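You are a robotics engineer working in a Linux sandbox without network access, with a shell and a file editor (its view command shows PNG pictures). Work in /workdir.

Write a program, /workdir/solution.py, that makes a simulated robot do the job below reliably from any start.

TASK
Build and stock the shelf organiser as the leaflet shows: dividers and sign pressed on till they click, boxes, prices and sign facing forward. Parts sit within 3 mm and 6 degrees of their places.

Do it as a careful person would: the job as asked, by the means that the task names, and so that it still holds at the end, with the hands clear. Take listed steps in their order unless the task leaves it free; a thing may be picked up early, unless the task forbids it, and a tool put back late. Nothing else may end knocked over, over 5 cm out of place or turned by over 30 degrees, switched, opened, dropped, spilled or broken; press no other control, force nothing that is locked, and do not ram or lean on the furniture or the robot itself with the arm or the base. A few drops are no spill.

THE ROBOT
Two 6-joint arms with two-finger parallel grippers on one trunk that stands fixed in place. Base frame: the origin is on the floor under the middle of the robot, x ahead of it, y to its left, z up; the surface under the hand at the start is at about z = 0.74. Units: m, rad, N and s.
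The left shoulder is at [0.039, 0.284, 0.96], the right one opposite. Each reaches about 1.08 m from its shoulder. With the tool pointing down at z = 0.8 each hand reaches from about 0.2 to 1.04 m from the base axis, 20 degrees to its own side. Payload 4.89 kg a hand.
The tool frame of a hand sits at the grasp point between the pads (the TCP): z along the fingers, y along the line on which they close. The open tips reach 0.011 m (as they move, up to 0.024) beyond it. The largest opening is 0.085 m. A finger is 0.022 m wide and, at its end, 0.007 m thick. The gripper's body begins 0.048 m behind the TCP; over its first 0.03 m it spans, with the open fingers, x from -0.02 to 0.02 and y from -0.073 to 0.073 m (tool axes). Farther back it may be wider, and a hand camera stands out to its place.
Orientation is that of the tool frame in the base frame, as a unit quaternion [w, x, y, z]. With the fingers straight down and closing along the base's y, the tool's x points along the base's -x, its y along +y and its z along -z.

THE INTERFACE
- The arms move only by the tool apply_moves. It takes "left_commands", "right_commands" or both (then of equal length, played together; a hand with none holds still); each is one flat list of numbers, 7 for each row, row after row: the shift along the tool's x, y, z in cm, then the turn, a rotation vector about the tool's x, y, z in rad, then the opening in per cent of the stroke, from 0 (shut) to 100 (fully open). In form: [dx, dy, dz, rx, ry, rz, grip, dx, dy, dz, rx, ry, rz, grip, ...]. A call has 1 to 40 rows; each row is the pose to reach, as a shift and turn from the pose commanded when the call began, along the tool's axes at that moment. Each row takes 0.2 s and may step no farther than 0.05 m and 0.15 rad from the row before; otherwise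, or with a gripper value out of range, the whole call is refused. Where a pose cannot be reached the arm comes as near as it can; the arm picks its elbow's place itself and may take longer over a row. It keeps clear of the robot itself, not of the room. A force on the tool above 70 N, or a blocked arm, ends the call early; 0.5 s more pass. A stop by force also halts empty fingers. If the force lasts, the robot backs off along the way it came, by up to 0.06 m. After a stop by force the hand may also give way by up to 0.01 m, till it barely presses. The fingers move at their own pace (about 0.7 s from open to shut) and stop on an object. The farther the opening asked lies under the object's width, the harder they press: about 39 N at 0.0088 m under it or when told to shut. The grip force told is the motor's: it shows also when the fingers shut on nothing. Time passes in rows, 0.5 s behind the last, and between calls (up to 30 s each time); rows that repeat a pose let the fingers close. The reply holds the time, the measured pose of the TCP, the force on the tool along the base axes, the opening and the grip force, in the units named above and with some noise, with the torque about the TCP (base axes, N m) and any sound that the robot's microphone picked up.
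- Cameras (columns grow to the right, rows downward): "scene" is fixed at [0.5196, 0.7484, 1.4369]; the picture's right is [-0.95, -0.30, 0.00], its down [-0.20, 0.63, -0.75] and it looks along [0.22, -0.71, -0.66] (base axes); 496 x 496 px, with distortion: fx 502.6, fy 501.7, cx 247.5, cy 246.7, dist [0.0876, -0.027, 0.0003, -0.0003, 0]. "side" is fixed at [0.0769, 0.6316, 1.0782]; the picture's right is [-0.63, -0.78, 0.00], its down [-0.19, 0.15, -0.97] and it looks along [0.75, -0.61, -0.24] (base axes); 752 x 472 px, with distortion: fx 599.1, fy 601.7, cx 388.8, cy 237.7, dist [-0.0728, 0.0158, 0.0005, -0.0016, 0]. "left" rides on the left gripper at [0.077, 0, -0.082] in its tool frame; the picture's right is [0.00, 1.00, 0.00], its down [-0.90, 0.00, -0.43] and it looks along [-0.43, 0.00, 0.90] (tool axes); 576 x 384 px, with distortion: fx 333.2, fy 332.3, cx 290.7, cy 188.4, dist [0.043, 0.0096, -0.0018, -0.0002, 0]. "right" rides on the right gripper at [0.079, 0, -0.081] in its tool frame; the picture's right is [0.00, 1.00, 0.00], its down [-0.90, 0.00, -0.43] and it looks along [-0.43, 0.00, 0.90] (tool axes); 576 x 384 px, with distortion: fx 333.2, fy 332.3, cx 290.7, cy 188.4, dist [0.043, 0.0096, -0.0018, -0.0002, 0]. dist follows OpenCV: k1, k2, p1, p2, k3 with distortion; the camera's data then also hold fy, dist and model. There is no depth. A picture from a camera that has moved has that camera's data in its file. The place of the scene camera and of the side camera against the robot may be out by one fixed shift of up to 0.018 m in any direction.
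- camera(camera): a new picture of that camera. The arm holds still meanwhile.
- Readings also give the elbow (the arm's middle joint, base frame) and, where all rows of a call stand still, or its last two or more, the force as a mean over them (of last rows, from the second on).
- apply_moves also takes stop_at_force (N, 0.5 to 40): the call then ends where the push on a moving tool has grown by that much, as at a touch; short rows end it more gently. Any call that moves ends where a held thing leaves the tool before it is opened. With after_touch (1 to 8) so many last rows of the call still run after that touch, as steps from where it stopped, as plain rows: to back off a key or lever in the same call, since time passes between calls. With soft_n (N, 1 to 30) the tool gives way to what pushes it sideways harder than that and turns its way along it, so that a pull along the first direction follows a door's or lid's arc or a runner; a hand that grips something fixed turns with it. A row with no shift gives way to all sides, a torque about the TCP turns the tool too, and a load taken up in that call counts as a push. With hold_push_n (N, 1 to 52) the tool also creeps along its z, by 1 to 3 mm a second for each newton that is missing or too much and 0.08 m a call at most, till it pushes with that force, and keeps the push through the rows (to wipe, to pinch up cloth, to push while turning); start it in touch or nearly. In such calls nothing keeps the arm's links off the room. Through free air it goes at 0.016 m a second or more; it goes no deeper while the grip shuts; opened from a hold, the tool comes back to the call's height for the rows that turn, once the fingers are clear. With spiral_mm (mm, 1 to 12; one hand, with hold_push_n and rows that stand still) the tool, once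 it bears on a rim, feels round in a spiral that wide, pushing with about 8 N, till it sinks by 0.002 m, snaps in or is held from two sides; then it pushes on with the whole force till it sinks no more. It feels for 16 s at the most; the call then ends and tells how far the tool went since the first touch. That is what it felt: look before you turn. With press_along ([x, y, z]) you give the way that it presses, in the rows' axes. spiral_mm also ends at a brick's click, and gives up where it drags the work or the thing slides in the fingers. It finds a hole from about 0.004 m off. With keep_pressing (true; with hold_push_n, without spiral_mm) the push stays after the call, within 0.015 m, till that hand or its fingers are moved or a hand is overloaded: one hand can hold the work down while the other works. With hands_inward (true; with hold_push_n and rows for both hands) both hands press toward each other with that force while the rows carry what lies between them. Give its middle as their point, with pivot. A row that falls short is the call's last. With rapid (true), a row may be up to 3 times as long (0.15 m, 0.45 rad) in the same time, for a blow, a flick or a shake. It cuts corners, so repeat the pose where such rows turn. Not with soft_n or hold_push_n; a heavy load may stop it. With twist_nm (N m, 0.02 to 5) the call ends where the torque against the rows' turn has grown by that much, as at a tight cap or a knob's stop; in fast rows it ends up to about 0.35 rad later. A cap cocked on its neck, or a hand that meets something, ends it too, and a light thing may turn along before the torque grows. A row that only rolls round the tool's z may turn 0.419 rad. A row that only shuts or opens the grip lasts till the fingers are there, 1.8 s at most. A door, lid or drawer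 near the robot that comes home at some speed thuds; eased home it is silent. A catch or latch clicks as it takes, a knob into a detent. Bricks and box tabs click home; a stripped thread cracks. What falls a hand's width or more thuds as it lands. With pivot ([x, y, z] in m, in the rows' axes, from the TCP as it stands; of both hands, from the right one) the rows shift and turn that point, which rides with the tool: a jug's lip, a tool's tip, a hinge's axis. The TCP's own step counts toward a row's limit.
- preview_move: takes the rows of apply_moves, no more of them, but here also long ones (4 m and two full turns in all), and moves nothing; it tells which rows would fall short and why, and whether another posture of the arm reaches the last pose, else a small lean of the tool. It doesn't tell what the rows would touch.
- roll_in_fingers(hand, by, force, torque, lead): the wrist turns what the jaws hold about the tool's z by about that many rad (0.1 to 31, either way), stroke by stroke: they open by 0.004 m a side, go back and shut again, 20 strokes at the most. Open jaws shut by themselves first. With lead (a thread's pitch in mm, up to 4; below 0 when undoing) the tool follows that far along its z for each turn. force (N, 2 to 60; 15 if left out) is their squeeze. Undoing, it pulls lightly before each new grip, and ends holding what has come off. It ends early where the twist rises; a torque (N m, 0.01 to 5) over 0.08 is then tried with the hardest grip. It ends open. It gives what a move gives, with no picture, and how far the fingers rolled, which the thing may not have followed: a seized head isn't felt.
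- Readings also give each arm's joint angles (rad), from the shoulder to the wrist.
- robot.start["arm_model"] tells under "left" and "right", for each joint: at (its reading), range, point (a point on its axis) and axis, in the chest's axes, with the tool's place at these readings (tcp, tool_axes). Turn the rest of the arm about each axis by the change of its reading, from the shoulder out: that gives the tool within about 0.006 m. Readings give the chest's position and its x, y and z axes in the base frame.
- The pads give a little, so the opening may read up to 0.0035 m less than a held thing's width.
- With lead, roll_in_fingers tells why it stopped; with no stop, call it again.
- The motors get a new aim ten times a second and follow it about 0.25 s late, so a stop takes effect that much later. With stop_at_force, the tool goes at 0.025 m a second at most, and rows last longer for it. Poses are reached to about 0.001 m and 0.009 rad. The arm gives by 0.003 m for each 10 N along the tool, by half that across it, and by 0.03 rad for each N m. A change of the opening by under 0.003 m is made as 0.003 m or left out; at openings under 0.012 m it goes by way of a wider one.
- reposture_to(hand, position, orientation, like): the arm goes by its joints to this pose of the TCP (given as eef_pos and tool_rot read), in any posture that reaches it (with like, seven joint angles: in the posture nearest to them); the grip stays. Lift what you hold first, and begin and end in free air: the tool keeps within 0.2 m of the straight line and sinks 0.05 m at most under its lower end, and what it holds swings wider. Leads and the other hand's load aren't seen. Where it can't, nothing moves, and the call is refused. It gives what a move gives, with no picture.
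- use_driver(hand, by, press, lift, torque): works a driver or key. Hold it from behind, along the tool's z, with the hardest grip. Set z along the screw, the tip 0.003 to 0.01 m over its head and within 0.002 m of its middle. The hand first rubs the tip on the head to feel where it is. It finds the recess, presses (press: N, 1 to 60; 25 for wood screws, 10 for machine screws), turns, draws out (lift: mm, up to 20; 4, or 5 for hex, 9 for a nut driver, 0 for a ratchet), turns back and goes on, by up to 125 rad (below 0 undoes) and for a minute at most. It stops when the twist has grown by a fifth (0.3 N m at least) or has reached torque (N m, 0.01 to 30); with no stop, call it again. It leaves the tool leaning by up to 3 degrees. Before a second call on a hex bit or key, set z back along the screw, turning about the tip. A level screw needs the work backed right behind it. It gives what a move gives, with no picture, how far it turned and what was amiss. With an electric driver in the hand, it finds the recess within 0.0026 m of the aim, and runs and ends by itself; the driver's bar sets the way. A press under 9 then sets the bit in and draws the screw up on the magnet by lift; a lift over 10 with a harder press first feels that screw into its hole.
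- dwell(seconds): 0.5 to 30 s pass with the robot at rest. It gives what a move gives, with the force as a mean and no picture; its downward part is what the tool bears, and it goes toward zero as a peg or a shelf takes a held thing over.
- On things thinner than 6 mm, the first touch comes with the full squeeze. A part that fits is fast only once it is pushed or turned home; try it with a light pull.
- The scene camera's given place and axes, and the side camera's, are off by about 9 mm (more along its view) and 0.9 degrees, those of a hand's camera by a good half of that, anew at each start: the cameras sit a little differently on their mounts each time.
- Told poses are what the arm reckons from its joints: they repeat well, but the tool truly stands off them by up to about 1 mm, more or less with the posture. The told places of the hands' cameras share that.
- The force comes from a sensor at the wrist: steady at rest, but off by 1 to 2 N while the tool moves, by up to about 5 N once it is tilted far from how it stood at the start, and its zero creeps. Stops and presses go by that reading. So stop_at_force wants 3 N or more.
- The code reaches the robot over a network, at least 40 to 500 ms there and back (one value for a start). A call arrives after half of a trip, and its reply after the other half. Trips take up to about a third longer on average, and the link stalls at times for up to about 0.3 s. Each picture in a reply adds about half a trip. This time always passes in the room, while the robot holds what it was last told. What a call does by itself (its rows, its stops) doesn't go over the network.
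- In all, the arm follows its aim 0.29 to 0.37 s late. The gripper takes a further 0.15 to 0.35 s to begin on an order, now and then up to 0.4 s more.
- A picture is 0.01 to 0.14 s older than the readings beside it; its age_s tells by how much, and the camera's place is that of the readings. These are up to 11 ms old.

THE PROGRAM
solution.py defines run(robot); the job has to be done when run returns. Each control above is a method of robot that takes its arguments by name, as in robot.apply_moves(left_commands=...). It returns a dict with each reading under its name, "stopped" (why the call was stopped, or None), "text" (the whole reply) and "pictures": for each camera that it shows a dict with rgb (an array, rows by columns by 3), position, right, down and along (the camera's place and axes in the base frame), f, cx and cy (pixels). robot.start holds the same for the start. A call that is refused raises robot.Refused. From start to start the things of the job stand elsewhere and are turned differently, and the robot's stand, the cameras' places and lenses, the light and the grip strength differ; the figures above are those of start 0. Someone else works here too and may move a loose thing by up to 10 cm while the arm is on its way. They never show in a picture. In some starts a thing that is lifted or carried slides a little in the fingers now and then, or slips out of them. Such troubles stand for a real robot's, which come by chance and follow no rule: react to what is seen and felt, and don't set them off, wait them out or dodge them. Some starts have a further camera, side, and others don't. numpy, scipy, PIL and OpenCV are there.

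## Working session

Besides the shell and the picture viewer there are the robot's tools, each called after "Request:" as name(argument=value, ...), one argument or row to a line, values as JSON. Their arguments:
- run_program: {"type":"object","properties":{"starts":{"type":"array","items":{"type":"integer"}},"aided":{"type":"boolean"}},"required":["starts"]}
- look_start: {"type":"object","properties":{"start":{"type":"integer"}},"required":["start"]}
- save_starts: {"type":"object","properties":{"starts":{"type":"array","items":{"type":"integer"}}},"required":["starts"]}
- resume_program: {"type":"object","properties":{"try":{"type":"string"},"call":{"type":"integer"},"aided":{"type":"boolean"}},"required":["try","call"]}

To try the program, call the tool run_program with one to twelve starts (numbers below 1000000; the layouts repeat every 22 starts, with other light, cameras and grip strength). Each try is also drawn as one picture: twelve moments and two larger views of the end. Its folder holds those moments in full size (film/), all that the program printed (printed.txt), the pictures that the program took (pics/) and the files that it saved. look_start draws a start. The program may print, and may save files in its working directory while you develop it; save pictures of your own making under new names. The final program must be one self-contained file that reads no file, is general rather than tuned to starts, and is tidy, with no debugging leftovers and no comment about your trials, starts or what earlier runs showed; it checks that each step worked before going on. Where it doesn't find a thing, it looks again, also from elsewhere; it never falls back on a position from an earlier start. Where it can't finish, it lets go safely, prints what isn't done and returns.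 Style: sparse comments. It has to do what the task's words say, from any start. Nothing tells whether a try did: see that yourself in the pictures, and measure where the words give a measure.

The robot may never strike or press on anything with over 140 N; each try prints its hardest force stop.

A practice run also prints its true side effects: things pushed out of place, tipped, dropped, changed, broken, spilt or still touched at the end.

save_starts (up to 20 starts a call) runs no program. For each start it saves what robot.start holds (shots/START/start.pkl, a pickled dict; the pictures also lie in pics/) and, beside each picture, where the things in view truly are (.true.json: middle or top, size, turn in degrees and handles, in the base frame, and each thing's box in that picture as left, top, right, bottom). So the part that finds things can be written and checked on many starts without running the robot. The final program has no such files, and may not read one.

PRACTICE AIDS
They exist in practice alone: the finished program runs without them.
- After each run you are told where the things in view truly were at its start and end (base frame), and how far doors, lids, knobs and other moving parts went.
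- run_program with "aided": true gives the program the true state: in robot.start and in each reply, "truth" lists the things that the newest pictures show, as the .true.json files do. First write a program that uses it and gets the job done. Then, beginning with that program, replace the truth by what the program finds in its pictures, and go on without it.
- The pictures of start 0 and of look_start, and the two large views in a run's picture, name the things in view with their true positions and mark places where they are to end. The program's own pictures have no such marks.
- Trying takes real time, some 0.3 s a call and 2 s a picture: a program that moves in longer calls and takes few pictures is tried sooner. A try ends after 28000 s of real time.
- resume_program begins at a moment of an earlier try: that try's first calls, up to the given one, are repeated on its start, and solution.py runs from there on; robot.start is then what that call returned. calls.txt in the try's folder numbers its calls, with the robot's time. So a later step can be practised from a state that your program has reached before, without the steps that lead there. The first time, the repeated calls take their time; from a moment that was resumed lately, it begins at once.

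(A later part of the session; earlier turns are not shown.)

```bash
cd /workdir && cat src/f_job.py src/z_dev.py
```

```text
# ---------------------------------------------------------------- handling parts

CLICKING = (DIVIDER, SIGN)


class Handler(Scene):
    def station_of(self, part):
        return Station(part.pose, HOP * (1.7 if part.shape in STOPS else 1))

    def confirm(self, part, view):
        """Fits a resting part to the picture; tells whether it is about where it was thought to be."""
        seen, others = part.at(part.pose), self.others(part)
        if part.shape in STOPS:
            fit(seen, [view], others, np.r_[1.5 * MM, 2 * MM, 0, rad(3), 0, rad(1)], pivot=part.pose)
            score = support(seen, [view], others)
        else:
            fit(seen, [view], others, sliding(6, 5))
            score = support(seen, [view], others) * min(1, hue(seen, [view], others) / 0.12)
        note("seen", seen, view, part.pose, None, part, score)
        if score > 0.45:
            part.pose = seen.pose
        return score > 0.45

    def close_on(self, arm, part, grasp):
        backed = grasp.pose @ shift(0, 0, -grasp.back)
        self.travel(arm, part.pose @ backed)
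        arm.grip(grasp.opening)
        if not self.confirm(part, self.snap(arm)):
            raise Trouble(f"the {part} is not where it was")
        tool = part.pose @ grasp.pose
        arm.slide(tool @ shift(0, 0, 0.015 - grasp.back))
        if arm.slide(tool, rest=1, stop_at_force=6):
            arm.slide(part.pose @ backed)
            raise Trouble(f"the fingers struck something at the {part}")
        arm.grip(grasp.width - 4 * MM if part.shape is BOX else 0)
        note("grip", arm.gap, grasp.width, arm.squeeze, arm.force)
        if abs(arm.gap - grasp.width) > 2.5 * MM:
            self.release(arm, grasp)
            raise Trouble(f"the fingers missed the {part}")

    def take(self, arm, part, grasp):
        self.close_on(arm, part, grasp)
        rise = self.station_of(part).rise
        arm.held, arm.hold = part, inv(grasp.pose)
        arm.slide(shift(rise) @ arm.aim, step=0.008)

    def release(self, arm, grasp):
        arm.held = None
        arm.grip(grasp.opening)
        arm.slide(arm.aim @ shift(0, 0, -grasp.back), rest=1)

    def side_view(self, arm, tools):
        """The other hand's picture of the held part, from about the line on which the fingers close."""
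        part, hands = arm.held, body(arm.side, arm.pose, arm.gap)
        points = apply(part.pose, part.shape.hull.grown(MM).corners()[0])
        others = Solid.join([self.others(part), hands])
        target = (part.middle + np.r_[part.middle[:2], TABLE]) / 2

        def merit(eye):
            sight = eye - part.middle
            square = (sight @ arm.pose[:3, 1] / norm(sight)) ** 2
            return (1 - others.hides(points, eye).mean()) ** 2 * (0.1 + square) / max(norm(sight), 4 * part.shape.radius)

        reserved = Solid.join([body(arm.side, tool, STROKE).grown(0.03) for tool in tools])
        return self.look(target, merit, busy=arm, reserved=reserved)

    def inspect_hold(self, arm, views):
        """Finds how the part sits in the fingers; it may have slid or swung about the pads."""
        part = arm.held
        others = Solid.join([self.others(part), hand(arm.gap).at(arm.pose)])
        pads = arm.pose @ shift(0, 0, fingertip(arm.gap) - 0.01)
        score = 0
        for mm, degrees in ((2, 1), (6, 6), (15, 20)):
            if score > 0.8:
                break
            guess = part.at(arm.pose @ arm.hold)
            fit(guess, views, others, np.r_[mm * MM, 2 * MM, mm * MM, rad([0.5, degrees, 0.5])], pads)
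            rival = support(guess, views, others)
            note("hold", guess, views, arm.pose @ arm.hold, arm.pose, part, rival)
            if rival > score + 0.06:
                score, part.pose = rival, guess.pose
        arm.hold = inv(arm.pose) @ part.pose
        return score

    def set_down(self, arm, grasp, station):
        part = arm.held
        self.travel(arm, shift(station.rise) @ station.pose @ inv(arm.hold))
        self.inspect_hold(arm, [self.snap(arm)])
        tool = station.pose @ inv(arm.hold)
        arm.slide(shift(0, 0, 6 * MM) @ tool)
        stopped = arm.slide(shift(0, 0, -6 * MM) @ tool, step=0.003, rest=1, stop_at_force=4)
        note("down", stopped, (arm.pose - tool)[:3, 3] / MM, arm.force)
        self.release(arm, grasp)
        part.pose = station.pose
        if not self.confirm(part, self.snap(arm)):
            raise Trouble(f"the {part} did not stay as it was put")

    def align(self, arm, grasp, place, rise):
        """Measures the held part against the base with both cameras."""
        part, goal = arm.held, self.base.pose @ place
        tool = goal @ inv(arm.hold)
        own = self.snap(arm)
        other = self.side_view(arm, [arm.pose, tool, tool @ shift(0, 0, -grasp.back)])
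        views = []
        for view in filter(None, (own, other)):
            pose = self.sight_base(view, goal[:3, 3], body(arm.side, arm.pose, arm.gap) if view is other else Solid.of([]))
            if pose is not None:
                if not views:
                    self.set_base(pose)
                view.told = self.base.pose @ inv(pose) @ view.told
                views.append(view)
        if not views:
            raise Trouble("the base is not where it was")
        if self.inspect_hold(arm, views) < 0.4:
            raise Trouble(f"the {part} cannot be made out in the fingers")

    def lower(self, arm, tool, rise):
        """Lowers the held part from above its place till it touches; tells how much is missing."""
        above = shift(0, 0, rise[2]) @ tool
        arm.slide(above, step=0.004, rest=1)
        arm.settle(above)
        stopped = arm.slide(shift(0, 0, -rise[2] - 3 * MM) @ arm.aim, step=0.004, rest=1, stop_at_force=6)
        note("lower", stopped, (arm.pose - tool)[:3, 3] / MM, arm.force)
        return arm.pose[2, 3] - tool[2, 3]

    def mount(self, arm, grasp, station):
        part, place = arm.held, inv(self.base.pose) @ station.pose
        self.travel(arm, shift(station.rise) @ station.pose @ inv(arm.hold))
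        for attempt in range(3):
            self.align(arm, grasp, place, station.rise)
            tool = self.base.pose @ place @ inv(arm.hold)
            arm.heard = ""
            missing = self.lower(arm, tool, station.rise)
            if missing > 4.5 * MM and attempt and part.shape is not BOX:
                stopped = arm.press(8, spiral_mm=3)
                missing = arm.pose[2, 3] - tool[2, 3]
                note("spiral", stopped, (arm.pose - tool)[:3, 3] / MM, arm.force)
            if part.shape in CLICKING and missing < 6 * MM:
                for force in (25, 40, 52):
                    if "snap" not in arm.heard:
                        arm.press(force)
                        note("press", force, (arm.pose - tool)[:3, 3] / MM, arm.force, arm.heard)
                arm.slide(shift(0, 0, 0.7 * MM) @ arm.pose)
                if "snap" in arm.heard:
                    break
            elif missing < 4.5 * MM:
                break
            arm.slide(shift(0, 0, tool[2, 3] + station.rise[2] - arm.pose[2, 3]) @ arm.pose, step=0.006, rest=1)
        else:
            raise Trouble(f"the {part} does not go home")
        self.release(arm, grasp)
        part.place, part.pose = place, self.base.pose @ place
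        self.verify(part, [self.snap(self.partner(arm)), self.snap(arm)], arm)

    def verify(self, part, views, arm):
        hands, good = body(arm.side, arm.pose, arm.gap), []
        for view in views:
            pose = self.sight_base(view, part.pose[:3, 3], hands if view.arm is not arm else Solid.of([]))
            if pose is not None:
                view.told = self.base.pose @ inv(pose) @ view.told
                good.append(view)
        seen, others = part.at(part.pose), Solid.join([self.others(part), hand(arm.gap).at(arm.pose)])
        fit(seen, good, others, np.r_[4 * MM, 4 * MM, 4 * MM, 0, 0, rad(3)])
        note("done", seen, good, part.pose, None, part, support(seen, good, others))


# ---------------------------------------------------------------- the job

Step = namedtuple("Step", "shape colour place rise")


def step(shape, colour, x, y, z, rise, yaw=0):
    return Step(shape, colour, shift(np.array([x, y, z]) * MM) @ spin(Z, yaw), np.array(rise) * MM)


STEPS = ([step(DIVIDER, WHITE, x, -18, DECK, (0, 0, 18), 90) for x in DIVIDER_X]
         + [step(BACK_STOP, DARK, x, 38, DECK, (0, 0, 58)) for x in LANES.values()]
         + [step(FRONT_STOP, DARK, x, -74, DECK, (0, 0, 58)) for x in LANES.values()]
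         + [step(CLIP, colour, x, -74, 50, (0, 0, 36)) for colour, x in LANES.items()]
         + [step(BOX, colour, x, 9, DECK, (0, -10, 58)) for colour, x in LANES.items()]
         + [step(BOX, colour, x, -40.5, DECK, (0, -10, 86)) for colour, x in LANES.items()]
         + [step(SIGN, DARK | RED, 0, 72, DECK, (0, 8, 18))])
MOVABLE = (DIVIDER, CLIP, BOX, SIGN)


def goals(step, base):
    return [Station(base @ step.place @ alike, base[:3, :3] @ step.rise) for alike in step.shape.alike]


class Job(Handler):
    def loose(self, *shapes):
        return [part for part in self.all(*shapes) if part.place is None and part.pose is not None]

    def difficulty(self, shifts):
        """The strain of each step for each shift of the base."""
        rows, built = [], [self.base.solid]
        for step in STEPS:
            pose, steepest = self.base.pose @ step.place, np.cos(rad(50 if step.shape is SIGN else 35))
            grasps = [grasp for grasp in GRASPS[step.shape] if grasp.fitting and -grasp.pose[2, 2] > steepest and gaps(
                hand(grasp.opening), approach(pose @ grasp.pose, grasp), Solid.join(built)).min() > 2 * MM]
            stations = [goal for vector in shifts for goal in goals(step, shift(vector + 0.012 * X) @ self.base.pose)]
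            parts = [part for part in self.loose(step.shape) if part.colour == step.colour]
            costs = []
            for side in SIDES:
                cost = station_costs(side, grasps, stations) + np.array([[grasp.cost] for grasp in grasps])
                if step.shape in STOPS:
                    cost[[not all(self.can_take(side, grasp, part) for part in parts) for grasp in grasps]] = np.inf
                elif step.shape is DIVIDER and not any(part.middle[1] * (1 if side == "left" else -1) > 0 for part in parts):
                    cost += 2
                costs.append(cost.reshape(len(grasps), len(shifts), -1).min((0, 2)))
            rows.append(np.min(costs, 0))
            built.append(step.shape.solid.at(pose))
        return np.array(rows)

    def can_take(self, side, grasp, part):
        station = self.station_of(part)
        return (np.isfinite(station_costs(side, [grasp], [station])[0, 0])
                and leeway(side, grasp, station, self.obstacles(part, *self.loose(*MOVABLE))) > 2 * MM)

    def pull_grasps(self, vector, fixed):
        """The ways to draw the base along by a stud that lies in line with its middle, the easiest first."""
        way, found = vector / norm(vector), []
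        stations = [Station(shift(f * vector) @ self.base.pose, 0 * Z) for f in (0, 0.5, 1)]
        for side in SIDES:
            for grasp, cost in zip(GRASPS[BASE], station_costs(side, GRASPS[BASE], stations).max(1)):
                stud = self.base.pose[:3, :3] @ apply(grasp.pose, fingertip(grasp.width) * Z)
                lever = abs(np.cross(stud, way)[2])
                if np.isfinite(cost) and lever < 0.025 and stud @ way > 0:
                    found.append((cost + grasp.cost + 40 * lever, side, grasp))
        return [(side, grasp) for _, side, grasp in sorted(found, key=lambda entry: entry[0])
                if min(leeway(side, grasp, station, fixed) for station in stations) > 5 * MM]

    def bring_base(self):
        """Slides the base nearer if some of the places lie beyond easy reach. Tells whether it is done."""
        shifts = np.array([(0, 0, 0)] + [(x, y, 0) for x in np.arange(-0.2, 0.001, 0.02)
                                         for y in np.arange(-0.2, 0.201, 0.02) if np.hypot(x, y) > 0.015])
        strains = np.minimum(self.difficulty(shifts), 30)
        costs = strains.sum(0) / 4 + 2 * np.maximum(strains.max(0), 2.2) + 10 * norm(shifts, axis=1)
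        note("difficulty", strains[:, 0])
        if strains[:, 0].max() < 3.2:
            return True
        movable, options = self.loose(*MOVABLE), []
        fixed = self.others(self.base, *movable)
        for vector, cost in zip(shifts[1:], costs[1:]):
            path = np.array([shift(f * vector) @ self.base.pose for f in np.linspace(0.15, 1, 7)])
            corners = self.table.local(apply(path[-1], BASE.vertices))[0]
            if cost < costs[0] - 1 and (abs(corners) < self.table.half[0] + 0.01)[:, :2].all() \
                    and gaps(BASE.solid, path, fixed).min() > 8 * MM:
                blockers = [part for part in movable if gaps(BASE.solid, path, part.solid).min() < 8 * MM]
                options.append((cost + 1.2 * len(blockers), vector, path, blockers))
        for _, vector, path, blockers in sorted(options, key=lambda option: option[0]):
            for side, grasp in self.pull_grasps(vector, self.obstacles(self.base, *blockers))[:1]:
                note("pull", vector * 1000, [str(part) for part in blockers], side)
                reserved = Solid.join([BASE.solid.at(pose) for pose in path])
                if all(self.clear_away(part, reserved) for part in blockers):
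                    self.pull(self.arms[side], grasp, vector)
                    return False
        return True

    def pull(self, arm, grasp, vector):
        self.close_on(arm, self.base, grasp)
        start = arm.pose
        stopped = arm.slide(shift(vector) @ arm.aim, step=0.008, rest=1)
        note("pulled", stopped, (arm.pose - start)[:3, 3] / MM, arm.force)
        self.set_base(shift(*(arm.pose - start)[:2, 3], 0) @ self.base.pose)
        self.release(arm, grasp)
        self.find(self.base)

    def route_for(self, part, ends, final, ignored=()):
        spots = free_spots(part, self.table, self.others(part)) if final and part.shape not in STOPS else []
        return ends and plan(part.shape, self.station_of(part), spots, ends, self.obstacles(part, *ignored), final, self.shunned)

    def make_room(self, part, ends, final, depth):
        """Clears away a part that keeps the hand from this one; tells whether it did."""
        movable = [other for other in self.loose(*MOVABLE) if other is not part]
        for ignored in [[other] for other in movable if norm(other.middle - part.middle) < 0.3] + [movable]:
            legs = self.route_for(part, ends, final, ignored) or []
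            stations = [self.station_of(part)] + [leg.station for leg in legs]
            uses = [(leg.side, leg.grasp, station) for k, leg in enumerate(legs) for station in stations[k:k + 2]]
            reserved = Solid.join([body(side, station.pose @ grasp.pose, grasp.opening) for side, grasp, station in uses])
            if any(self.clear_away(other, reserved, depth - 1) for other in ignored
                   if any(leeway(*use, other.solid) < 2 * MM for use in uses)):
                return True
        return False

    def clear_away(self, part, reserved, depth=2):
        """Puts a part elsewhere, out of the reserved space; tells whether that could be done."""
        for _ in range(4):
            spots = free_spots(part, self.table, Solid.join([self.others(part), reserved]))
            legs = self.route_for(part, spots, False)
            if legs:
                if self.carry(part, legs[0], False):
                    return True
            elif not (depth and self.make_room(part, spots, False, depth)):
                break
        return False

    def fetch_far(self):
        """Brings round the parts that the built organiser would bar the hands from."""
        built = Solid.join([step.shape.solid.at(self.base.pose @ step.place) for step in STEPS[:-1]])
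        fixed = Solid.join([built, self.obstacles(*self.loose(*MOVABLE))])
        for part in self.loose(BOX, CLIP, SIGN):
            spots = free_spots(part, self.table, self.others(part), 8)
            if spots and not plan(part.shape, self.station_of(part), [], spots, fixed, False):
                self.clear_away(part, Solid.join([self.base.solid.grown(0.02), part.solid.grown(0.05)]))

    def carry(self, part, leg, final):
        """One leg; after trouble the hand is emptied and the part looked for. Tells whether it went well."""
        arm, source = self.arms[leg.side], self.station_of(part)
        note("leg", part, [leg])
        try:
            self.take(arm, part, leg.grasp)
            (self.mount if final else self.set_down)(arm, leg.grasp, leg.station)
            return True
        except Trouble as trouble:
            print(f"{trouble}; trying again")
            self.shunned.append((leg.side, leg.grasp))
            if arm.held and not isinstance(trouble, Lost):
                self.set_down(arm, leg.grasp, source)
            else:
                arm.held = None
                self.find(part)
            return False

    def install(self, step):
        self.shunned = []
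        for _ in range(10):
            ends = goals(step, self.base.pose)
            parts = sorted((part for part in self.loose(step.shape) if part.colour == step.colour),
                           key=lambda part: norm(part.middle - self.base.middle))
            for part in parts:
                legs = self.route_for(part, ends, True)
                if legs:
                    self.carry(part, legs[0], len(legs) == 1)
                    if part.place is not None:
                        return
                    break
            else:
                if not any(self.make_room(part, ends, True, 2) for part in parts):
                    raise Blocked(f"no {step.shape.name} can be brought to its place")


def run(robot):
    job = Job(robot)
    job.shunned = []
    job.survey()
    for _ in range(3):
        if job.bring_base():
            break
    job.fetch_far()
    for step in STEPS:
        job.install(step)
    job.park()


# ---------------------------------------------------------------- dev hooks
import pickle, time, traceback, base64, zlib
DEV = dict(job=None, calls=0, n=0, views=[], t=0)
SHAPES = {s.name: s for s in (BASE, DIVIDER, BACK_STOP, FRONT_STOP, CLIP, BOX, SIGN, RACK, LEAFLET)}
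np.set_printoptions(suppress=True, precision=4, linewidth=200)

def dump_state(job):
    return dict(parts=[(p.shape.name, p.colour, p.pose, p.place) for p in job.parts], table=tuple(job.table),
                arms={k: (a.mount, a.tint, a.opening, a.aim) for k, a in job.arms.items()})

def load_state(job, st):
    job.parts = []
    for n, c, pose, place in st['parts']:
        job.parts.append(Part(SHAPES[n], c, pose)); job.parts[-1].place = place
    job.base = job.parts[0]; job.table = Solid(*st['table'])
    for k, a in job.arms.items(): a.mount, a.tint, a.opening, a.aim = st['arms'][k]

def delta(pose, ref, axes):
    R = axes[:3, :3]
    return f"{(R.T @ (pose[:3,3]-ref[:3,3]) / MM).round(1)}{np.degrees(R.T @ rotvec(pose[:3,:3] @ ref[:3,:3].T)).round(1)}"

def note(tag, *a):
    job = DEV['job']; head = f"[{DEV['calls']} {DEV['t']:.0f}s] {tag}"
    if tag in ('seen', 'hold', 'base', 'done'):
        part, views, ref = a[:3]; axes = a[3] if a[3] is not None else ref
        views = views if isinstance(views, list) else [views]; c = shift(part.shape.centre)
        print(head, *[f"v{v.n}" for v in views], delta(part.pose @ c, ref @ c, axes) if tag != 'base' else a[-1].round(1),
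              *[f"{x:.2f}" for x in a[4:] if isinstance(x, float)])
        for v in views: DEV['views'][v.n].setdefault('fits', []).append((tag, part.shape.name, part.colour, part.pose, ref, v.told))
    elif tag == 'leg':
        print(head, a[0], a[0].middle.round(3), [(l.side[0], 'xyz'[abs(l.grasp.pose[:3,1]).argmax()] + f"{l.grasp.width*1e3:.0f}", (-l.grasp.pose[:3,2]).round(1).tolist(), l.station.pose[:2,3].round(2).tolist()) for l in a[1]])
    else:
        print(head, *[(x.round(1) if isinstance(x, np.ndarray) else round(x, 4) if isinstance(x, float) else 'force' if isinstance(x, str) and 'force on the tool changed' in x and len(x) < 250 else x) for x in a])

class Spy:
    def __init__(self, robot): self.r = robot; self.start = robot.start; self.Refused = robot.Refused
    def __getattr__(self, name):
        def call(**k):
            DEV['calls'] += 1; r = getattr(self.r, name)(**k); DEV['t'] = r.get('t', DEV['t'])
            if name == 'camera': DEV['pic'] = r['pictures'][k['camera']]
            if r.get('heard') or (r['stopped'] and 'changed by as much' not in r['stopped']): print(f"[{DEV['calls']}]   !!", r.get('heard'), (r['stopped'] or '')[:200])
            return r
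        return call

_snap = Scene.snap
def snap(self, arm):
    v = _snap(self, arm); p = dict(DEV['pic']); p['png'] = cv2.imencode('.png', p.pop('rgb'))[1]
    v.n = len(DEV['views']); DEV['views'].append(dict(side=arm.side, tag=str(v.n), pic=p, tool=arm.pose, gap=arm.gap, state=dump_state(self)))
    return v
Scene.snap = snap

_init = Scene.__init__
def init(self, robot):
    _init(self, robot); DEV['job'] = self
Scene.__init__ = init

_install = Job.install
def install(self, step, *a, **k):
    n = [s is step for s in STEPS].index(True)
    if n >= STOP_AT: raise SystemError('stop')
    if RESUME and n < RESUME['step'] and not DEV.get('on'): return True
    DEV['on'] = True
    pickle.dump(dict(dump_state(self), step=n, calls=DEV['calls']), open(f'state{n}.pkl', 'wb'))
    print(f"=== step {n} call {DEV['calls']}")
    return _install(self, step, *a, **k)
Job.install = install

_survey = Scene.survey
def survey(self):
    _survey(self); pickle.dump(dump_state(self), open('survey.pkl', 'wb'))
Scene.survey = survey
RESUME = None
STOP_AT = 99
_run = run
def run(robot):
    global RESUME
    if RESUME:
        RESUME = pickle.loads(zlib.decompress(base64.b64decode(RESUME))); DEV['calls'] = RESUME['calls']
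        Scene.survey = lambda self: load_state(self, RESUME); Job.bring_base = Job.fetch_far = lambda self: True
    t0 = time.process_time(); import sys; out = sys.stdout; sys.stdout = open('log.txt', 'w', buffering=1)
    try: _run(Spy(robot))
    except BaseException: print(traceback.format_exc()[-900:])
    print('cpu', round(time.process_time() - t0), 'calls', DEV['calls'], 'views', len(DEV['views']), 't', DEV['t'])
    pickle.dump(DEV['views'], open('views.pkl', 'wb')); sys.stdout = out
    print(''.join([l for l in open('log.txt') if not l.startswith(('[', '===', ' '))][-8:])[-700:])
```

```bash
cd /workdir && cut -c1-220 runs/011_start14/log.txt | head -60; echo ......; cut -c1-200 runs/011_start11/log.txt | tail -50
```

```text
[48 100s] difficulty [30.  30.   0.7  0.1 30.   0.6  0.1  1.6  0.3  0.   1.5  0.2  0.  30.   0.6  0.1 30.  30.   0.3  0.6]
[48 100s] pull [-160.   20.    0.] ['teal box'] left
[48 100s] leg teal box [ 0.681 -0.074  0.8  ] [('l', 'x54', [-0.0, -0.0, 1.0], [0.65, -0.12])]
[52 142s] seen v22 [ 0.3  0.4 -0. ][ 0.  -0.  -1.8] 0.93
[55 148s] grip 0.0532 0.054 12.2 [-0.1 -0.4  0.2]
[58 153s] hold v23 [0. 0. 0.][0. 0. 0.] 0.00
[58 153s] hold v23 [0. 0. 0.][0. 0. 0.] 0.00
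[58 153s] hold v23 [0. 0. 0.][0. 0. 0.] 0.00
[60 156s] down force [ 0.1 -0.1  0.3] [0.3 0.1 0.5]
[63 160s] seen v24 [-0.1 -0.1 -0. ][-0.  -0.  -0.2] 0.93
[66 166s] seen v25 [2.6 0.  0. ][-0.   0.  -0.1] 0.69
[69 171s] grip 0.0139 0.014 42.7 [-0.1 -3.4  0.5]
[70]   !! None stopped in row 9 (left hand): the held thing left the tool; the commanded pose is now the measured one
[70 174s] pulled stopped in row 9 (left hand): the held thing left the tool; the commanded pose is now the measured one [-62.5   9.    0. ] [-0.1 -0.2  0.6]
[79 195s] difficulty [30.  30.  30.   0.3 30.  30.   0.6 30.   0.6  0.1 30.   0.6  0.1 30.   1.6  0.3 30.  30.   1.7  0.8]
=== step 0 call 79
Traceback (most recent call last):
  File "solution.py", line 1703, in run
    try: _run(Spy(robot))
         ~~~~^^^^^^^^^^^^
  File "solution.py", line 1619, in run
    job.install(step)
    ~~~~~~~~~~~^^^^^^
  File "solution.py", line 1687, in install
    return _install(self, step, *a, **k)
  File "solution.py", line 1607, in install
    raise Blocked(f"no {step.shape.name} can be brought to its place")
<run_path>.Blocked: no divider can be brought to its place

cpu 44 calls 79 views 28 t 194.8
......
[289 659s] base v73 [1.2 1.3 0.1] 0.92 0.12
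[289 659s] hold v72 v73 [-1.1 -0.4 -1.1][ 0.1 -0.3 -0.1] 0.85
[294 670s] lower force [-0.3 -0.2  1.1] [0.  0.1 1.1]
[298 673s] base v74 [ 1.3  1.3 -0. ] 0.94 0.13
[298 673s] base v75 [ 0.3 -0.4 -0. ] 0.92 0.07
[298 673s] done v74 v75 [ 0.5 -0.2 -0.2][ 0.  -0.  -0.2] 0.81
=== step 7 call 298
[298 673s] leg front stop [0.785 0.436 0.776] [('l', 'y5', [-0.0, -0.0, 1.0], [0.75, 0.19])]
[303 688s] seen v76 [-0.3  0.8 -0. ][ 0.  -0.  -0.6] 0.82
[306 694s] grip 0.0048 0.005 40.7 [-0.8 -0.9  0.5]
[312 710s] base v77 [ 0.2 -0.2  0.4] 0.86 0.07
[312 710s] base v78 [ 1.3  1.6 -0.1] 0.90 0.30
[312 710s] hold v77 v78 [-0.4 -0.3 -1.4][ 0.  -0.2 -0.1] 0.81
[317 721s] lower force [-0.4 -0.1  0.9] [-0.1  0.   0.5]
[321 724s] base v79 [ 1.6  1.7 -0.2] 0.90 0.31
[321 724s] base v80 [0.  0.3 0. ] 0.87 0.05
[321 724s] done v79 v80 [ 0.4  0.3 -1.7][ 0.  -0.  -0.4] 0.90
=== step 8 call 321
[321 724s] leg front stop [0.74  0.439 0.776] [('l', 'y5', [-0.0, -0.0, 1.0], [0.74, 0.1])]
[326 740s] seen v81 [ 0.1  1.2 -0. ][ 0.2 -0.  -0.1] 0.69
[329 746s] grip 0.0048 0.005 40.7 [-0.4 -0.7  0.2]
[331]   !! None stopped in row 7 (left hand): the held thing left the tool; the commanded pose is now the measured one
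the front stop slipped out of the fingers; trying again
^^^^^^^
  File "solution.py", line 190, in play
    raise Lost(f"the {self.held} slipped out of the fingers")
<run_path>.Lost: the front stop slipped out of the fingers

During handling of the above exception, another exception occurred:

Traceback (most recent call last):
  File "solution.py", line 1703, in run
    try: _run(Spy(robot))
         ~~~~^^^^^^^^^^^^
  File "solution.py", line 1619, in run
    job.install(step)
    ~~~~~~~~~~~^^^^^^
  File "solution.py", line 1687, in install
    return _install(self, step, *a, **k)
  File "solution.py", line 1601, in install
    self.carry(part, legs[0], len(legs) == 1)
    ~~~~~~~~~~^^^^^^^^^^^^^^^^^^^^^^^^^^^^^^^
  File "solution.py", line 1589, in carry
    self.find(part)
    ~~~~~~~~~^^^^^^
  File "solution.py", line 1247, in find
    raise Trouble(f"the {part} is not to be found")
<run_path>.Trouble: the front stop is not to be found

cpu 40 calls 394 views 110 t 882.0
```

```bash
cd /workdir && grep -v "^\[.*\] \(base\|grip\)" runs/011_start16/log.txt | cut -c1-150 | head -170
```

```text
[74 167s] difficulty [ 0.2  0.1  0.   0.   0.1  0.1  0.1 30.   1.2  0.8 30.   1.2  0.8  0.1  0.1  0.   0.9  0.1  0.1  0.1]
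[74 167s] pull [-20. -20.   0.] [] left
[78 184s] seen v34 [0.2 0.6 0. ][-0.   0.   0.1] 0.92
[82 191s] pulled None [-18.2 -15.1  -1.4] [4.6 7.5 0.4]
[122 272s] difficulty [0.1 0.1 0.  0.  0.1 0.1 0.1 1.7 0.9 0.4 1.4 0.8 0.4 0.1 0.  0.  0.6 0.1 0.1 0.1]
=== step 0 call 122
[122 272s] leg divider [0.889 0.314 0.764] [('l', 'y4', [-0.3, -0.0, 1.0], [0.84, -0.05])]
[126 285s] seen v51 [-0.1 -0.   0. ][ 0.  -0.  -0.1] 0.94
the base is not where it was; trying again
[137 309s] hold v54 [0. 0. 0.][0. 0. 0.] 0.00
[137 309s] hold v54 [0. 0. 0.][0. 0. 0.] 0.00
[137 309s] hold v54 [0. 0. 0.][0. 0. 0.] 0.00
[139 313s] down force [0.3 0.6 0.2] [-0.1 -0.8  0.7]
[142 316s] seen v55 [0.7 0.6 0. ][ 0.  -0.   0.2] 0.93
[142 316s] leg divider [0.89  0.314 0.764] [('l', 'y4', [-0.3, -0.0, 1.0], [0.84, -0.05])]
[146 325s] seen v56 [-0.2 -0.4 -0. ][ 0.  -0.   0.1] 0.89
[156 350s] hold v57 [0. 0. 0.][0. 0. 0.] 0.00
[156 350s] hold v57 [0. 0. 0.][0. 0. 0.] 0.00
[156 350s] hold v57 [0. 0. 0.][0. 0. 0.] 0.00
the divider cannot be made out in the fingers; trying again
[161 368s] hold v59 [0. 0. 0.][0. 0. 0.] 0.00
[161 368s] hold v59 [0. 0. 0.][0. 0. 0.] 0.00
[161 368s] hold v59 [0. 0. 0.][0. 0. 0.] 0.00
[163 371s] down force [ 0.2 -0.2 -0.7] [-0.4 -0.7  0.9]
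[166 374s] seen v60 [ 0.5 -0.5 -0. ][ 0.  0. -0.] 0.91
[166 374s] leg divider [0.89  0.313 0.764] [('l', 'y4', [-0.5, -0.0, 0.9], [0.84, -0.05])]
[169 378s] seen v61 [-0.2 -0.  -0. ][0. 0. 0.] 0.86
[179 403s] hold v62 [0. 0. 0.][0. 0. 0.] 0.00
[179 403s] hold v62 [0. 0. 0.][0. 0. 0.] 0.00
[179 403s] hold v62 [0. 0. 0.][0. 0. 0.] 0.00
the divider cannot be made out in the fingers; trying again
[184 421s] hold v64 [0. 0. 0.][0. 0. 0.] 0.00
[184 421s] hold v64 [0. 0. 0.][0. 0. 0.] 0.00
[184 421s] hold v64 [0. 0. 0.][0. 0. 0.] 0.00
[186 424s] down force [ 0.  -0.2 -0.1] [-0.7 -1.8  1.9]
[189 427s] seen v65 [ 0.4 -0.6 -0. ][ 0.   0.  -0.2] 0.86
[189 427s] leg divider [0.89  0.312 0.764] [('l', 'y4', [-0.7, -0.0, 0.7], [0.84, -0.05])]
[192 431s] seen v66 [-0.2  0.1  0. ][ 0.  -0.   0.1] 0.90
[202 456s] hold v67 [0. 0. 0.][0. 0. 0.] 0.00
[202 456s] hold v67 [0. 0. 0.][0. 0. 0.] 0.00
[202 456s] hold v67 [0. 0. 0.][0. 0. 0.] 0.00
the divider cannot be made out in the fingers; trying again
[207 474s] hold v69 [0. 0. 0.][0. 0. 0.] 0.00
[207 474s] hold v69 [0. 0. 0.][0. 0. 0.] 0.00
[207 474s] hold v69 [0. 0. 0.][0. 0. 0.] 0.00
[209 477s] down force [-0.6  0.5 -0.1] [ 0.6 -1.5  2.1]
[212 480s] seen v70 [ 0.3 -0.2  0. ][ 0.  -0.   0.6] 0.83
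[212 480s] leg divider [0.89  0.312 0.764] [('l', 'y4', [-0.0, -0.0, 1.0], [0.88, 0.3])]
[216 490s] seen v71 [ 0.4  0.6 -0. ][ 0.  -0.  -0.1] 0.86
[222 500s] hold v72 [0. 0. 0.][0. 0. 0.] 0.00
[222 500s] hold v72 [0. 0. 0.][0. 0. 0.] 0.00
[222 500s] hold v72 [0. 0. 0.][0. 0. 0.] 0.00
[224 503s] down force [ 0.3  0.1 -0.1] [-1.4 -0.9  1.3]
[227 506s] seen v73 [-0.3  0.4 -0. ][ 0. -0. -0.] 0.85
[227 506s] leg divider [0.875 0.3   0.764] [('l', 'y4', [0.3, -0.0, 1.0], [0.84, -0.05])]
[231 515s] seen v74 [-0.  -0.5 -0. ][ 0. -0.  0.] 0.88
the base is not where it was; trying again
[242 544s] hold v77 [0. 0. 0.][0. 0. 0.] 0.00
[242 544s] hold v77 [0. 0. 0.][0. 0. 0.] 0.00
[242 544s] hold v77 [0. 0. 0.][0. 0. 0.] 0.00
[244 547s] down force [-0.   0.1 -0.3] [-0.7  0.2  1.1]
[247 550s] seen v78 [-0.3 -0.  -0. ][ 0.  -0.  -0.7] 0.90
[247 550s] leg divider [0.875 0.301 0.764] [('l', 'y4', [0.3, -0.0, 1.0], [0.84, -0.05])]
[251 559s] seen v79 [ 0.2  0.4 -0. ][0.  0.  0.1] 0.82
[259 577s] hold v80 [0. 0. 0.][0. 0. 0.] 0.00
[259 577s] hold v80 [0. 0. 0.][0. 0. 0.] 0.00
[259 577s] hold v80 [0. 0. 0.][0. 0. 0.] 0.00
the divider cannot be made out in the fingers; trying again
[262 588s] hold v82 [0. 0. 0.][0. 0. 0.] 0.00
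[262 588s] hold v82 [0. 0. 0.][0. 0. 0.] 0.00
[262 588s] hold v82 [0. 0. 0.][0. 0. 0.] 0.00
[264 591s] down force [ 0.2 -0.1 -0. ] [0.2 0.8 0.9]
[267 594s] seen v83 [ 0.5  0.6 -0. ][ 0.  -0.   0.2] 0.82
[267 594s] leg divider [0.876 0.301 0.764] [('l', 'y4', [-0.5, -0.0, 0.9], [0.84, -0.05])]
[270 599s] seen v84 [ 0.  -0.6 -0. ][ 0.  -0.  -0.2] 0.89
the base is not where it was; trying again
[281 624s] hold v87 [0. 0. 0.][0. 0. 0.] 0.00
[281 624s] hold v87 [0. 0. 0.][0. 0. 0.] 0.00
[281 624s] hold v87 [0. 0. 0.][0. 0. 0.] 0.00
[283 627s] down force [-0.2 -0.2 -0.2] [-0.4 -1.6  1.1]
[286 631s] seen v88 [ 0.4 -0.4 -0. ][ 0.  -0.   0.1] 0.91
[286 631s] leg divider [0.876 0.3   0.764] [('l', 'y4', [-0.0, -0.0, 1.0], [0.88, 0.3])]
[289 635s] seen v89 [-0.1  0.4 -0. ][ 0. -0.  0.] 0.84
[295 644s] hold v90 [0. 0. 0.][0. 0. 0.] 0.00
[295 644s] hold v90 [0. 0. 0.][0. 0. 0.] 0.00
[295 644s] hold v90 [0. 0. 0.][0. 0. 0.] 0.00
[297 647s] down force [-0.3 -0.3 -0.1] [-0.8  0.2  1.4]
[300 650s] seen v91 [ 0.2  0.  -0. ][ 0.   0.  -0.2] 0.84
[300 650s] leg divider [0.875 0.3   0.764] [('l', 'y4', [-0.0, -0.0, 1.0], [0.88, 0.3])]
[303 654s] seen v92 [ 0. -0. -0.][0. 0. 0.] 0.84
[309 663s] hold v93 [0. 0. 0.][0. 0. 0.] 0.00
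[309 663s] hold v93 [0. 0. 0.][0. 0. 0.] 0.00
[309 663s] hold v93 [0. 0. 0.][0. 0. 0.] 0.00
[311 666s] down force [ 0.4  0.2 -0.1] [-0.6 -0.8  0.9]
[314 669s] seen v94 [ 0.1  0.5 -0. ][ 0.   0.  -0.2] 0.84
=== step 1 call 314
[314 669s] leg divider [0.875 0.3   0.764] [('l', 'y4', [-0.0, -0.0, 1.0], [0.84, 0.04])]
[317 673s] seen v95 [-0. -0. -0.][ 0.  0. -0.] 0.85
[325 689s] hold v96 v97 [ 0.3  0.  -0.7][-0.1  0.   0. ] 0.93
[330 696s] lower force [-0.1  0.3  1.7] [-0.3 -0.6  2. ]
[331]   !! snap 
[331 698s] press 25 [-0.4  0.1  0.5] [-7.3  2.2 23.8] snap
[336 703s] done v98 v99 [-0.1  0.3 -0.1][ 0.  -0.   0.1] 0.91
=== step 2 call 336
[336 703s] leg divider [1.002 0.354 0.75 ] [('l', 'x14', [-0.0, 0.9, 0.5], [0.93, 0.3])]
[340 714s] seen v100 [0.  0.  0.1][ 0.  -0.1  0. ] 0.95
[346 728s] hold v101 [0. 0. 0.][0. 0. 0.] 0.00
[346 728s] hold v101 [0. 0. 0.][0. 0. 0.] 0.00
[346 728s] hold v101 [0. 0. 0.][0. 0. 0.] 0.00
[348 731s] down force [ 1.4  0.4 -1.8] [ 0.1 -0.1  1.6]
[351 734s] seen v102 [ 1.1  0.3 -0. ][-0.   0.  -0.4] 0.93
[351 734s] leg divider [0.926 0.3   0.764] [('l', 'y4', [-0.0, -0.0, 1.0], [0.84, 0.12])]
[354 742s] seen v103 [0.6 0.  0. ][ 0.  -0.   0.1] 0.86
[362 757s] hold v104 v105 [ 0.1 -0.5 -0.5][-0.1 -0.1 -0. ] 0.91
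[367 764s] lower force [ 0.3 -0.1  6.2] [-0.6 -0.5  0.9]
[371 768s] hold v106 v107 [ 0.3 -0.1 -0.1][-0.  0. -0.] 0.90
[376 776s] lower force [-0.  -0.3  1.7] [-0.3 -1.3  0.7]
[377 778s] press 25 [ 0.1 -0.5  1.5] [-7.8  1.1 24.5] 
[378]   !! snap 
[378 780s] press 40 [-0.1 -0.4  0.4] [-12.5   2.8  41.1] snap
[383 784s] done v108 v109 [-0.  -0.1  0.3][ 0.  -0.   0.6] 0.93
=== step 3 call 383
[383 784s] leg divider [0.869 0.415 0.75 ] [('l', 'x14', [-0.0, 0.9, 0.5], [0.93, 0.35])]
[387 796s] seen v110 [ 0.1 -0.   0.1][-0. -0.  0.] 0.95
[394 812s] hold v111 [0. 0. 0.][0. 0. 0.] 0.00
[394 812s] hold v111 [0. 0. 0.][0. 0. 0.] 0.00
[394 812s] hold v111 [0. 0. 0.][0. 0. 0.] 0.00
[396 815s] down force [ 0.8 -0.2 -0.6] [ 0.8 -0.4  1.1]
[399 818s] seen v112 [ 0.2  0.4 -0. ][-0.   0.  -0.6] 0.94
[399 818s] leg divider [0.925 0.35  0.764] [('l', 'y4', [-0.0, -0.0, 1.0], [0.84, 0.21])]
[402 826s] seen v113 [ 0.8 -0.1 -0. ][ 0.  -0.   0.2] 0.87
[410 842s] hold v114 v115 [ 0.4 -0.4  0.1][-0.1 -0.6 -0.1] 0.89
[415 849s] lower force [-0.1  0.   1.4] [ 0.  -0.7  1.2]
[416]   !! snap 
[416 851s] press 25 [-0.1  0.2  0.2] [-8.   0.8 24.9] snap
[421 856s] done v116 v117 [ 0.  -0.1  0. ][ 0.  -0.   0.1] 0.94
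=== step 4 call 421
[421 856s] leg back stop [0.763 0.307 0.786] [('l', 'y5', [-0.0, -0.0, 1.0], [0.79, -0.01])]
[425 868s] seen v118 [ 0.1  0.5 -0. ][ 2.  -0.  -0.5] 0.83
[434 893s] hold v119 v120 [-0.1  1.2 -1.6][-0.1 -0.  -0. ] 0.78
[434 893s] hold v119 v120 [-0.1  0.7 -2.2][-0.1 -0.1 -0. ] 0.77
[434 893s] hold v119 v120 [-0.   0.6 -2.4][-0.1  0.1  0. ] 0.75
[439 902s] lower force [ 0.7 -0.   1.3] [-0.2 -1.   0.4]
[443 906s] done v121 v122 [-0.1  1.1 -1.7][ 0.   0.  -0.2] 0.62
=== step 5 call 443
[443 906s] leg back stop [0.718 0.308 0.786] [('l', 'y5', [-0.0, -0.0, 1.0], [0.79, 0.08])]
[448 922s] seen v123 [ 0.1  0.3 -0. ][ 2.1 -0.  -0.4] 0.83
[457 948s] hold v124 v125 [-0.9  0.9 -1.8][-0.  -0.1 -0. ] 0.74
[457 948s] hold v124 v125 [-0.9  0.5 -2.6][-0.  0. -0.] 0.73
[457 948s] hold v124 v125 [-0.9  0.4 -2.7][-0.  0. -0.] 0.74
[462 957s] lower force [ 0.2 -0.1  0.6] [ 0.1 -0.6  1.4]
[466 960s] done v126 v127 [-0.2 -0.6 -1.2][ 0.  -0.  -0.4] 0.71
=== step 6 call 466
[466 960s] leg back stop [0.673 0.31  0.786] [('l', 'y5', [-0.0, -0.0, 1.0], [0.79, 0.17])]
[471 978s] seen v128 [ 0.4  0.3 -0. ][ 2.2 -0.  -0.3] 0.85
[480 1000s] hold v129 v130 [ 0.1  0.4 -0.8][0.  0.1 0. ] 0.65
[480 1000s] hold v129 v130 [-0.   0.2 -1. ][0.  0.3 0. ] 0.66
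[480 1000s] hold v129 v130 [-0.1  0.1 -1.1][0.  0.3 0. ] 0.66
[485 1010s] lower force [-0.   0.4  0.6] [-0.3 -1.   0.5]
[489 1013s] done v131 v132 [ 0.3 -0.9 -1.3][ 0.   0.  -0.3] 0.71
=== step 7 call 489
[489 1013s] leg front stop [0.766 0.411 0.776] [('l', 'y5', [-0.5, -0.0, 0.9], [0.9, -0.01])]
[494 1028s] seen v133 [-0.1  1.5 -0. ][-0.3 -0.  -0.5] 0.85
[503 1051s] hold v134 v135 [-1.   0.5 -0.8][-0.  -0.1  0. ] 0.74
[503 1051s] hold v134 v135 [-1.2  0.1 -1.1][ 0.  -0.1  0. ] 0.76
[503 1051s] hold v134 v135 [-1.2  0.1 -1.1][ 0.  -0.1  0. ] 0.76
[508 1060s] lower force [ 0.1 -0.1  0.7] [-0.8 -0.8  0.7]
[512 1064s] done v136 v137 [ 0.4 -0.2 -1. ][0.  0.  0.3] 0.52
=== step 8 call 512
[512 1064s] leg front stop [0.721 0.412 0.776] [('l', 'y5', [-0.3, -0.0, 1.0], [0.9, 0.08])]
```

```bash
cd /workdir && ls runs/011_start16 runs/011_start16/film | head -50; grep -v "^\[.*\] \(base\|grip\|hold\|seen\)" runs/011_start16/log.txt | cut -c1-150 | tail -62; grep "base v5[23]\|base v5[78]" runs/011_start16/log.txt
```

```text
runs/011_start16:
calls.txt
film
film.png
log.txt
pics
printed.txt
solution.py
state0.pkl
state1.pkl
state10.pkl
state11.pkl
state12.pkl
state13.pkl
state14.pkl
state15.pkl
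state16.pkl
state17.pkl
state18.pkl
state19.pkl
state2.pkl
state3.pkl
state4.pkl
state5.pkl
state6.pkl
state7.pkl
state8.pkl
state9.pkl
survey.pkl
views.pkl

runs/011_start16/film:
00_0s.png
01_51s.png
02_100s.png
03_198s.png
04_283s.png
05_452s.png
06_625s.png
07_914s.png
08_1078s.png
09_1329s.png
10_1554s.png
11_1846s.png
[532 1114s] lower force [ 0.5 -0.4 -0.2] [ 0.2 -0.7  2.1]
[536 1118s] done v141 v142 [ 0.6 -0.7 -1.4][0. 0. 0.] 0.65
=== step 9 call 536
[536 1118s] leg front stop [0.676 0.414 0.776] [('l', 'y5', [0.3, -0.0, 1.0], [0.9, 0.16])]
[555 1165s] lower force [0.6 0.2 0.4] [ 0.  -1.2  0.4]
[559 1169s] done v146 v147 [ 0.   1.1 -1.2][-0. -0.  0.] 0.71
=== step 10 call 559
[559 1169s] leg pink price clip [0.654 0.045 0.758] [('r', 'y14', [-0.5, -0.0, 0.9], [0.9, -0.01])]
[577 1207s] lower force [0.5 0.6 0.1] [ 0.7 -1.9  1.9]
[581 1211s] done v151 v152 [ 0.3 -1.1 -0.9][-0.  -0.  -0.4] 0.94
=== step 11 call 581
[581 1211s] leg teal price clip [ 0.886 -0.1    0.758] [('r', 'y14', [-0.0, -0.0, 1.0], [0.65, -0.02])]
[593 1240s] down force [ 0.8 -0.2 -0.4] [-0.6 -0.4  1.3]
[596 1244s] leg teal price clip [ 0.651 -0.024  0.758] [('l', 'y14', [0.3, -0.0, 1.0], [0.9, 0.08])]
[613 1286s] lower None [ 0.4  0.4 -0.6] [ 0.  -0.7  3.9]
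[617 1290s] done v159 v160 [-0.1 -1.3 -1.1][-0.  -0.  -0.3] 0.95
=== step 12 call 617
[617 1290s] leg orange price clip [ 0.723 -0.407  0.758] [('r', 'y14', [-0.0, -0.0, 1.0], [0.65, -0.02])]
[629 1319s] down force [-1.2  0.4  0.8] [ 0.  -0.7  1.8]
[632 1322s] leg orange price clip [ 0.649 -0.024  0.758] [('l', 'y14', [0.3, -0.0, 1.0], [0.9, 0.16])]
[650 1364s] lower force [ 0.6  0.1 -0.2] [ 0.  -1.1  1.1]
[654 1367s] done v167 v168 [ 0.3 -2.  -1.6][-0.   0.  -0.1] 0.87
=== step 13 call 654
[654 1367s] leg pink box [ 0.669 -0.277  0.8  ] [('r', 'x54', [-0.0, 0.3, 1.0], [0.82, -0.0])]
[672 1410s] lower force [-0.  -0.8  0.4] [-0.8 -0.2  0.9]
[676 1413s] done v172 v173 [ 0.6  0.9 -0.3][-0.  0.  0.] 0.92
=== step 14 call 676
[676 1413s] leg teal box [ 0.791 -0.169  0.8  ] [('l', 'x54', [-0.0, 0.3, 1.0], [0.82, 0.08])]
[693 1453s] lower force [-0.1  0.1 -0.3] [-0.2 -0.5  1.3]
[697 1456s] done v177 v178 [ 0.5  0.4 -0.7][-0.   0.   0.3] 0.84
=== step 15 call 697
[697 1456s] leg orange box [ 0.709 -0.132  0.8  ] [('l', 'x54', [-0.0, -0.0, 1.0], [0.82, 0.17])]
[716 1502s] lower None [ 0.4 -0.4 -0.9] [ 0.2 -0.5  4. ]
[720 1506s] done v182 v183 [-0.6 -0.4 -1.4][ 0.  -0.  -0.4] 0.87
=== step 16 call 720
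[720 1506s] leg sign [ 0.951 -0.2    0.83 ] [('r', 'x14', [-0.0, -0.6, 0.8], [0.65, 0.13])]
[732 1537s] down force [ 0.9  0.5 -0.4] [-1.2 -0.8  0.5]
[735 1541s] leg pink box [ 1.085 -0.176  0.8  ] [('r', 'y44', [0.8, -0.0, 0.6], [0.88, -0.15])]
[746 1566s] down force [-1.  -1.2  0.3] [-0.6  0.  -1.2]
[749 1569s] leg pink box [ 0.876 -0.152  0.8  ] [('r', 'x54', [-0.0, 0.3, 1.0], [0.86, -0.01])]
[765 1607s] lower None [-0.8 -0.4 -0. ] [-0.6 -0.5  2.9]
[769 1611s] done v193 v194 [ 0.1  1.3 -1.2][ 0.  0. -0.] 0.92
=== step 17 call 769
[769 1611s] leg teal box [ 0.861 -0.272  0.8  ] [('r', 'x54', [-0.0, -0.0, 1.0], [0.73, -0.17])]
[781 1636s] down force [ 0.1 -0.2  0.5] [ 0.1 -0.8  1.3]
[784 1639s] leg teal box [ 0.725 -0.175  0.8  ] [('l', 'x54', [-0.0, 0.3, 1.0], [0.87, 0.08])]
the teal box cannot be made out in the fingers; trying again
[801 1685s] down force [-4.4 -1.9  2.1] [ 0.1 -1.1  0.7]
[804 1688s] leg teal box [ 0.721 -0.176  0.8  ] [('l', 'x54', [-0.0, 0.3, 1.0], [0.87, 0.08])]
[821 1731s] lower None [ 0.8  0.4 -0.9] [ 0.5 -1.1  3.6]
[825 1735s] done v206 v207 [-0.4 -0.8 -1.2][ 0.  -0.   0.5] 0.86
=== step 18 call 825
[825 1735s] leg orange box [ 0.748 -0.297  0.8  ] [('l', 'x54', [-0.0, 0.5, 0.9], [0.87, 0.16])]
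[843 1780s] lower None [ 0.8 -0.2  0.3] [-0.7 -0.3  4.5]
[847 1783s] done v211 [-1.8 -1.1 -0.7][-0.  -0.  -0.1] 0.92
=== step 19 call 847
[847 1783s] leg sign [0.65  0.126 0.83 ] [('l', 'y4', [-0.0, -0.0, 1.0], [0.75, 0.08])]
[865 1828s] lower force [-0.4 -0.5  0.5] [-1.   1.2  1.1]
[866]   !! snap 
[866 1830s] press 25 [-0.8  0.1 -0.8] [-7.2  5.  23.1] snap
[871 1835s] done v216 v217 [0.2 0.8 0.1][ 0.   0.  -0.4] 0.83
cpu 59 calls 873 views 218 t 1845.7
[134 301s] base v52 [0.1 0.2 0.2] 0.78 0.79
[134 301s] base v53 [-0.8  1.1  0.1] 0.88 0.55
[156 350s] base v57 [-0.6 -0.2 -0. ] 0.86 0.21
[156 350s] base v58 [-0.   1.8  0.1] 0.85 0.56
```

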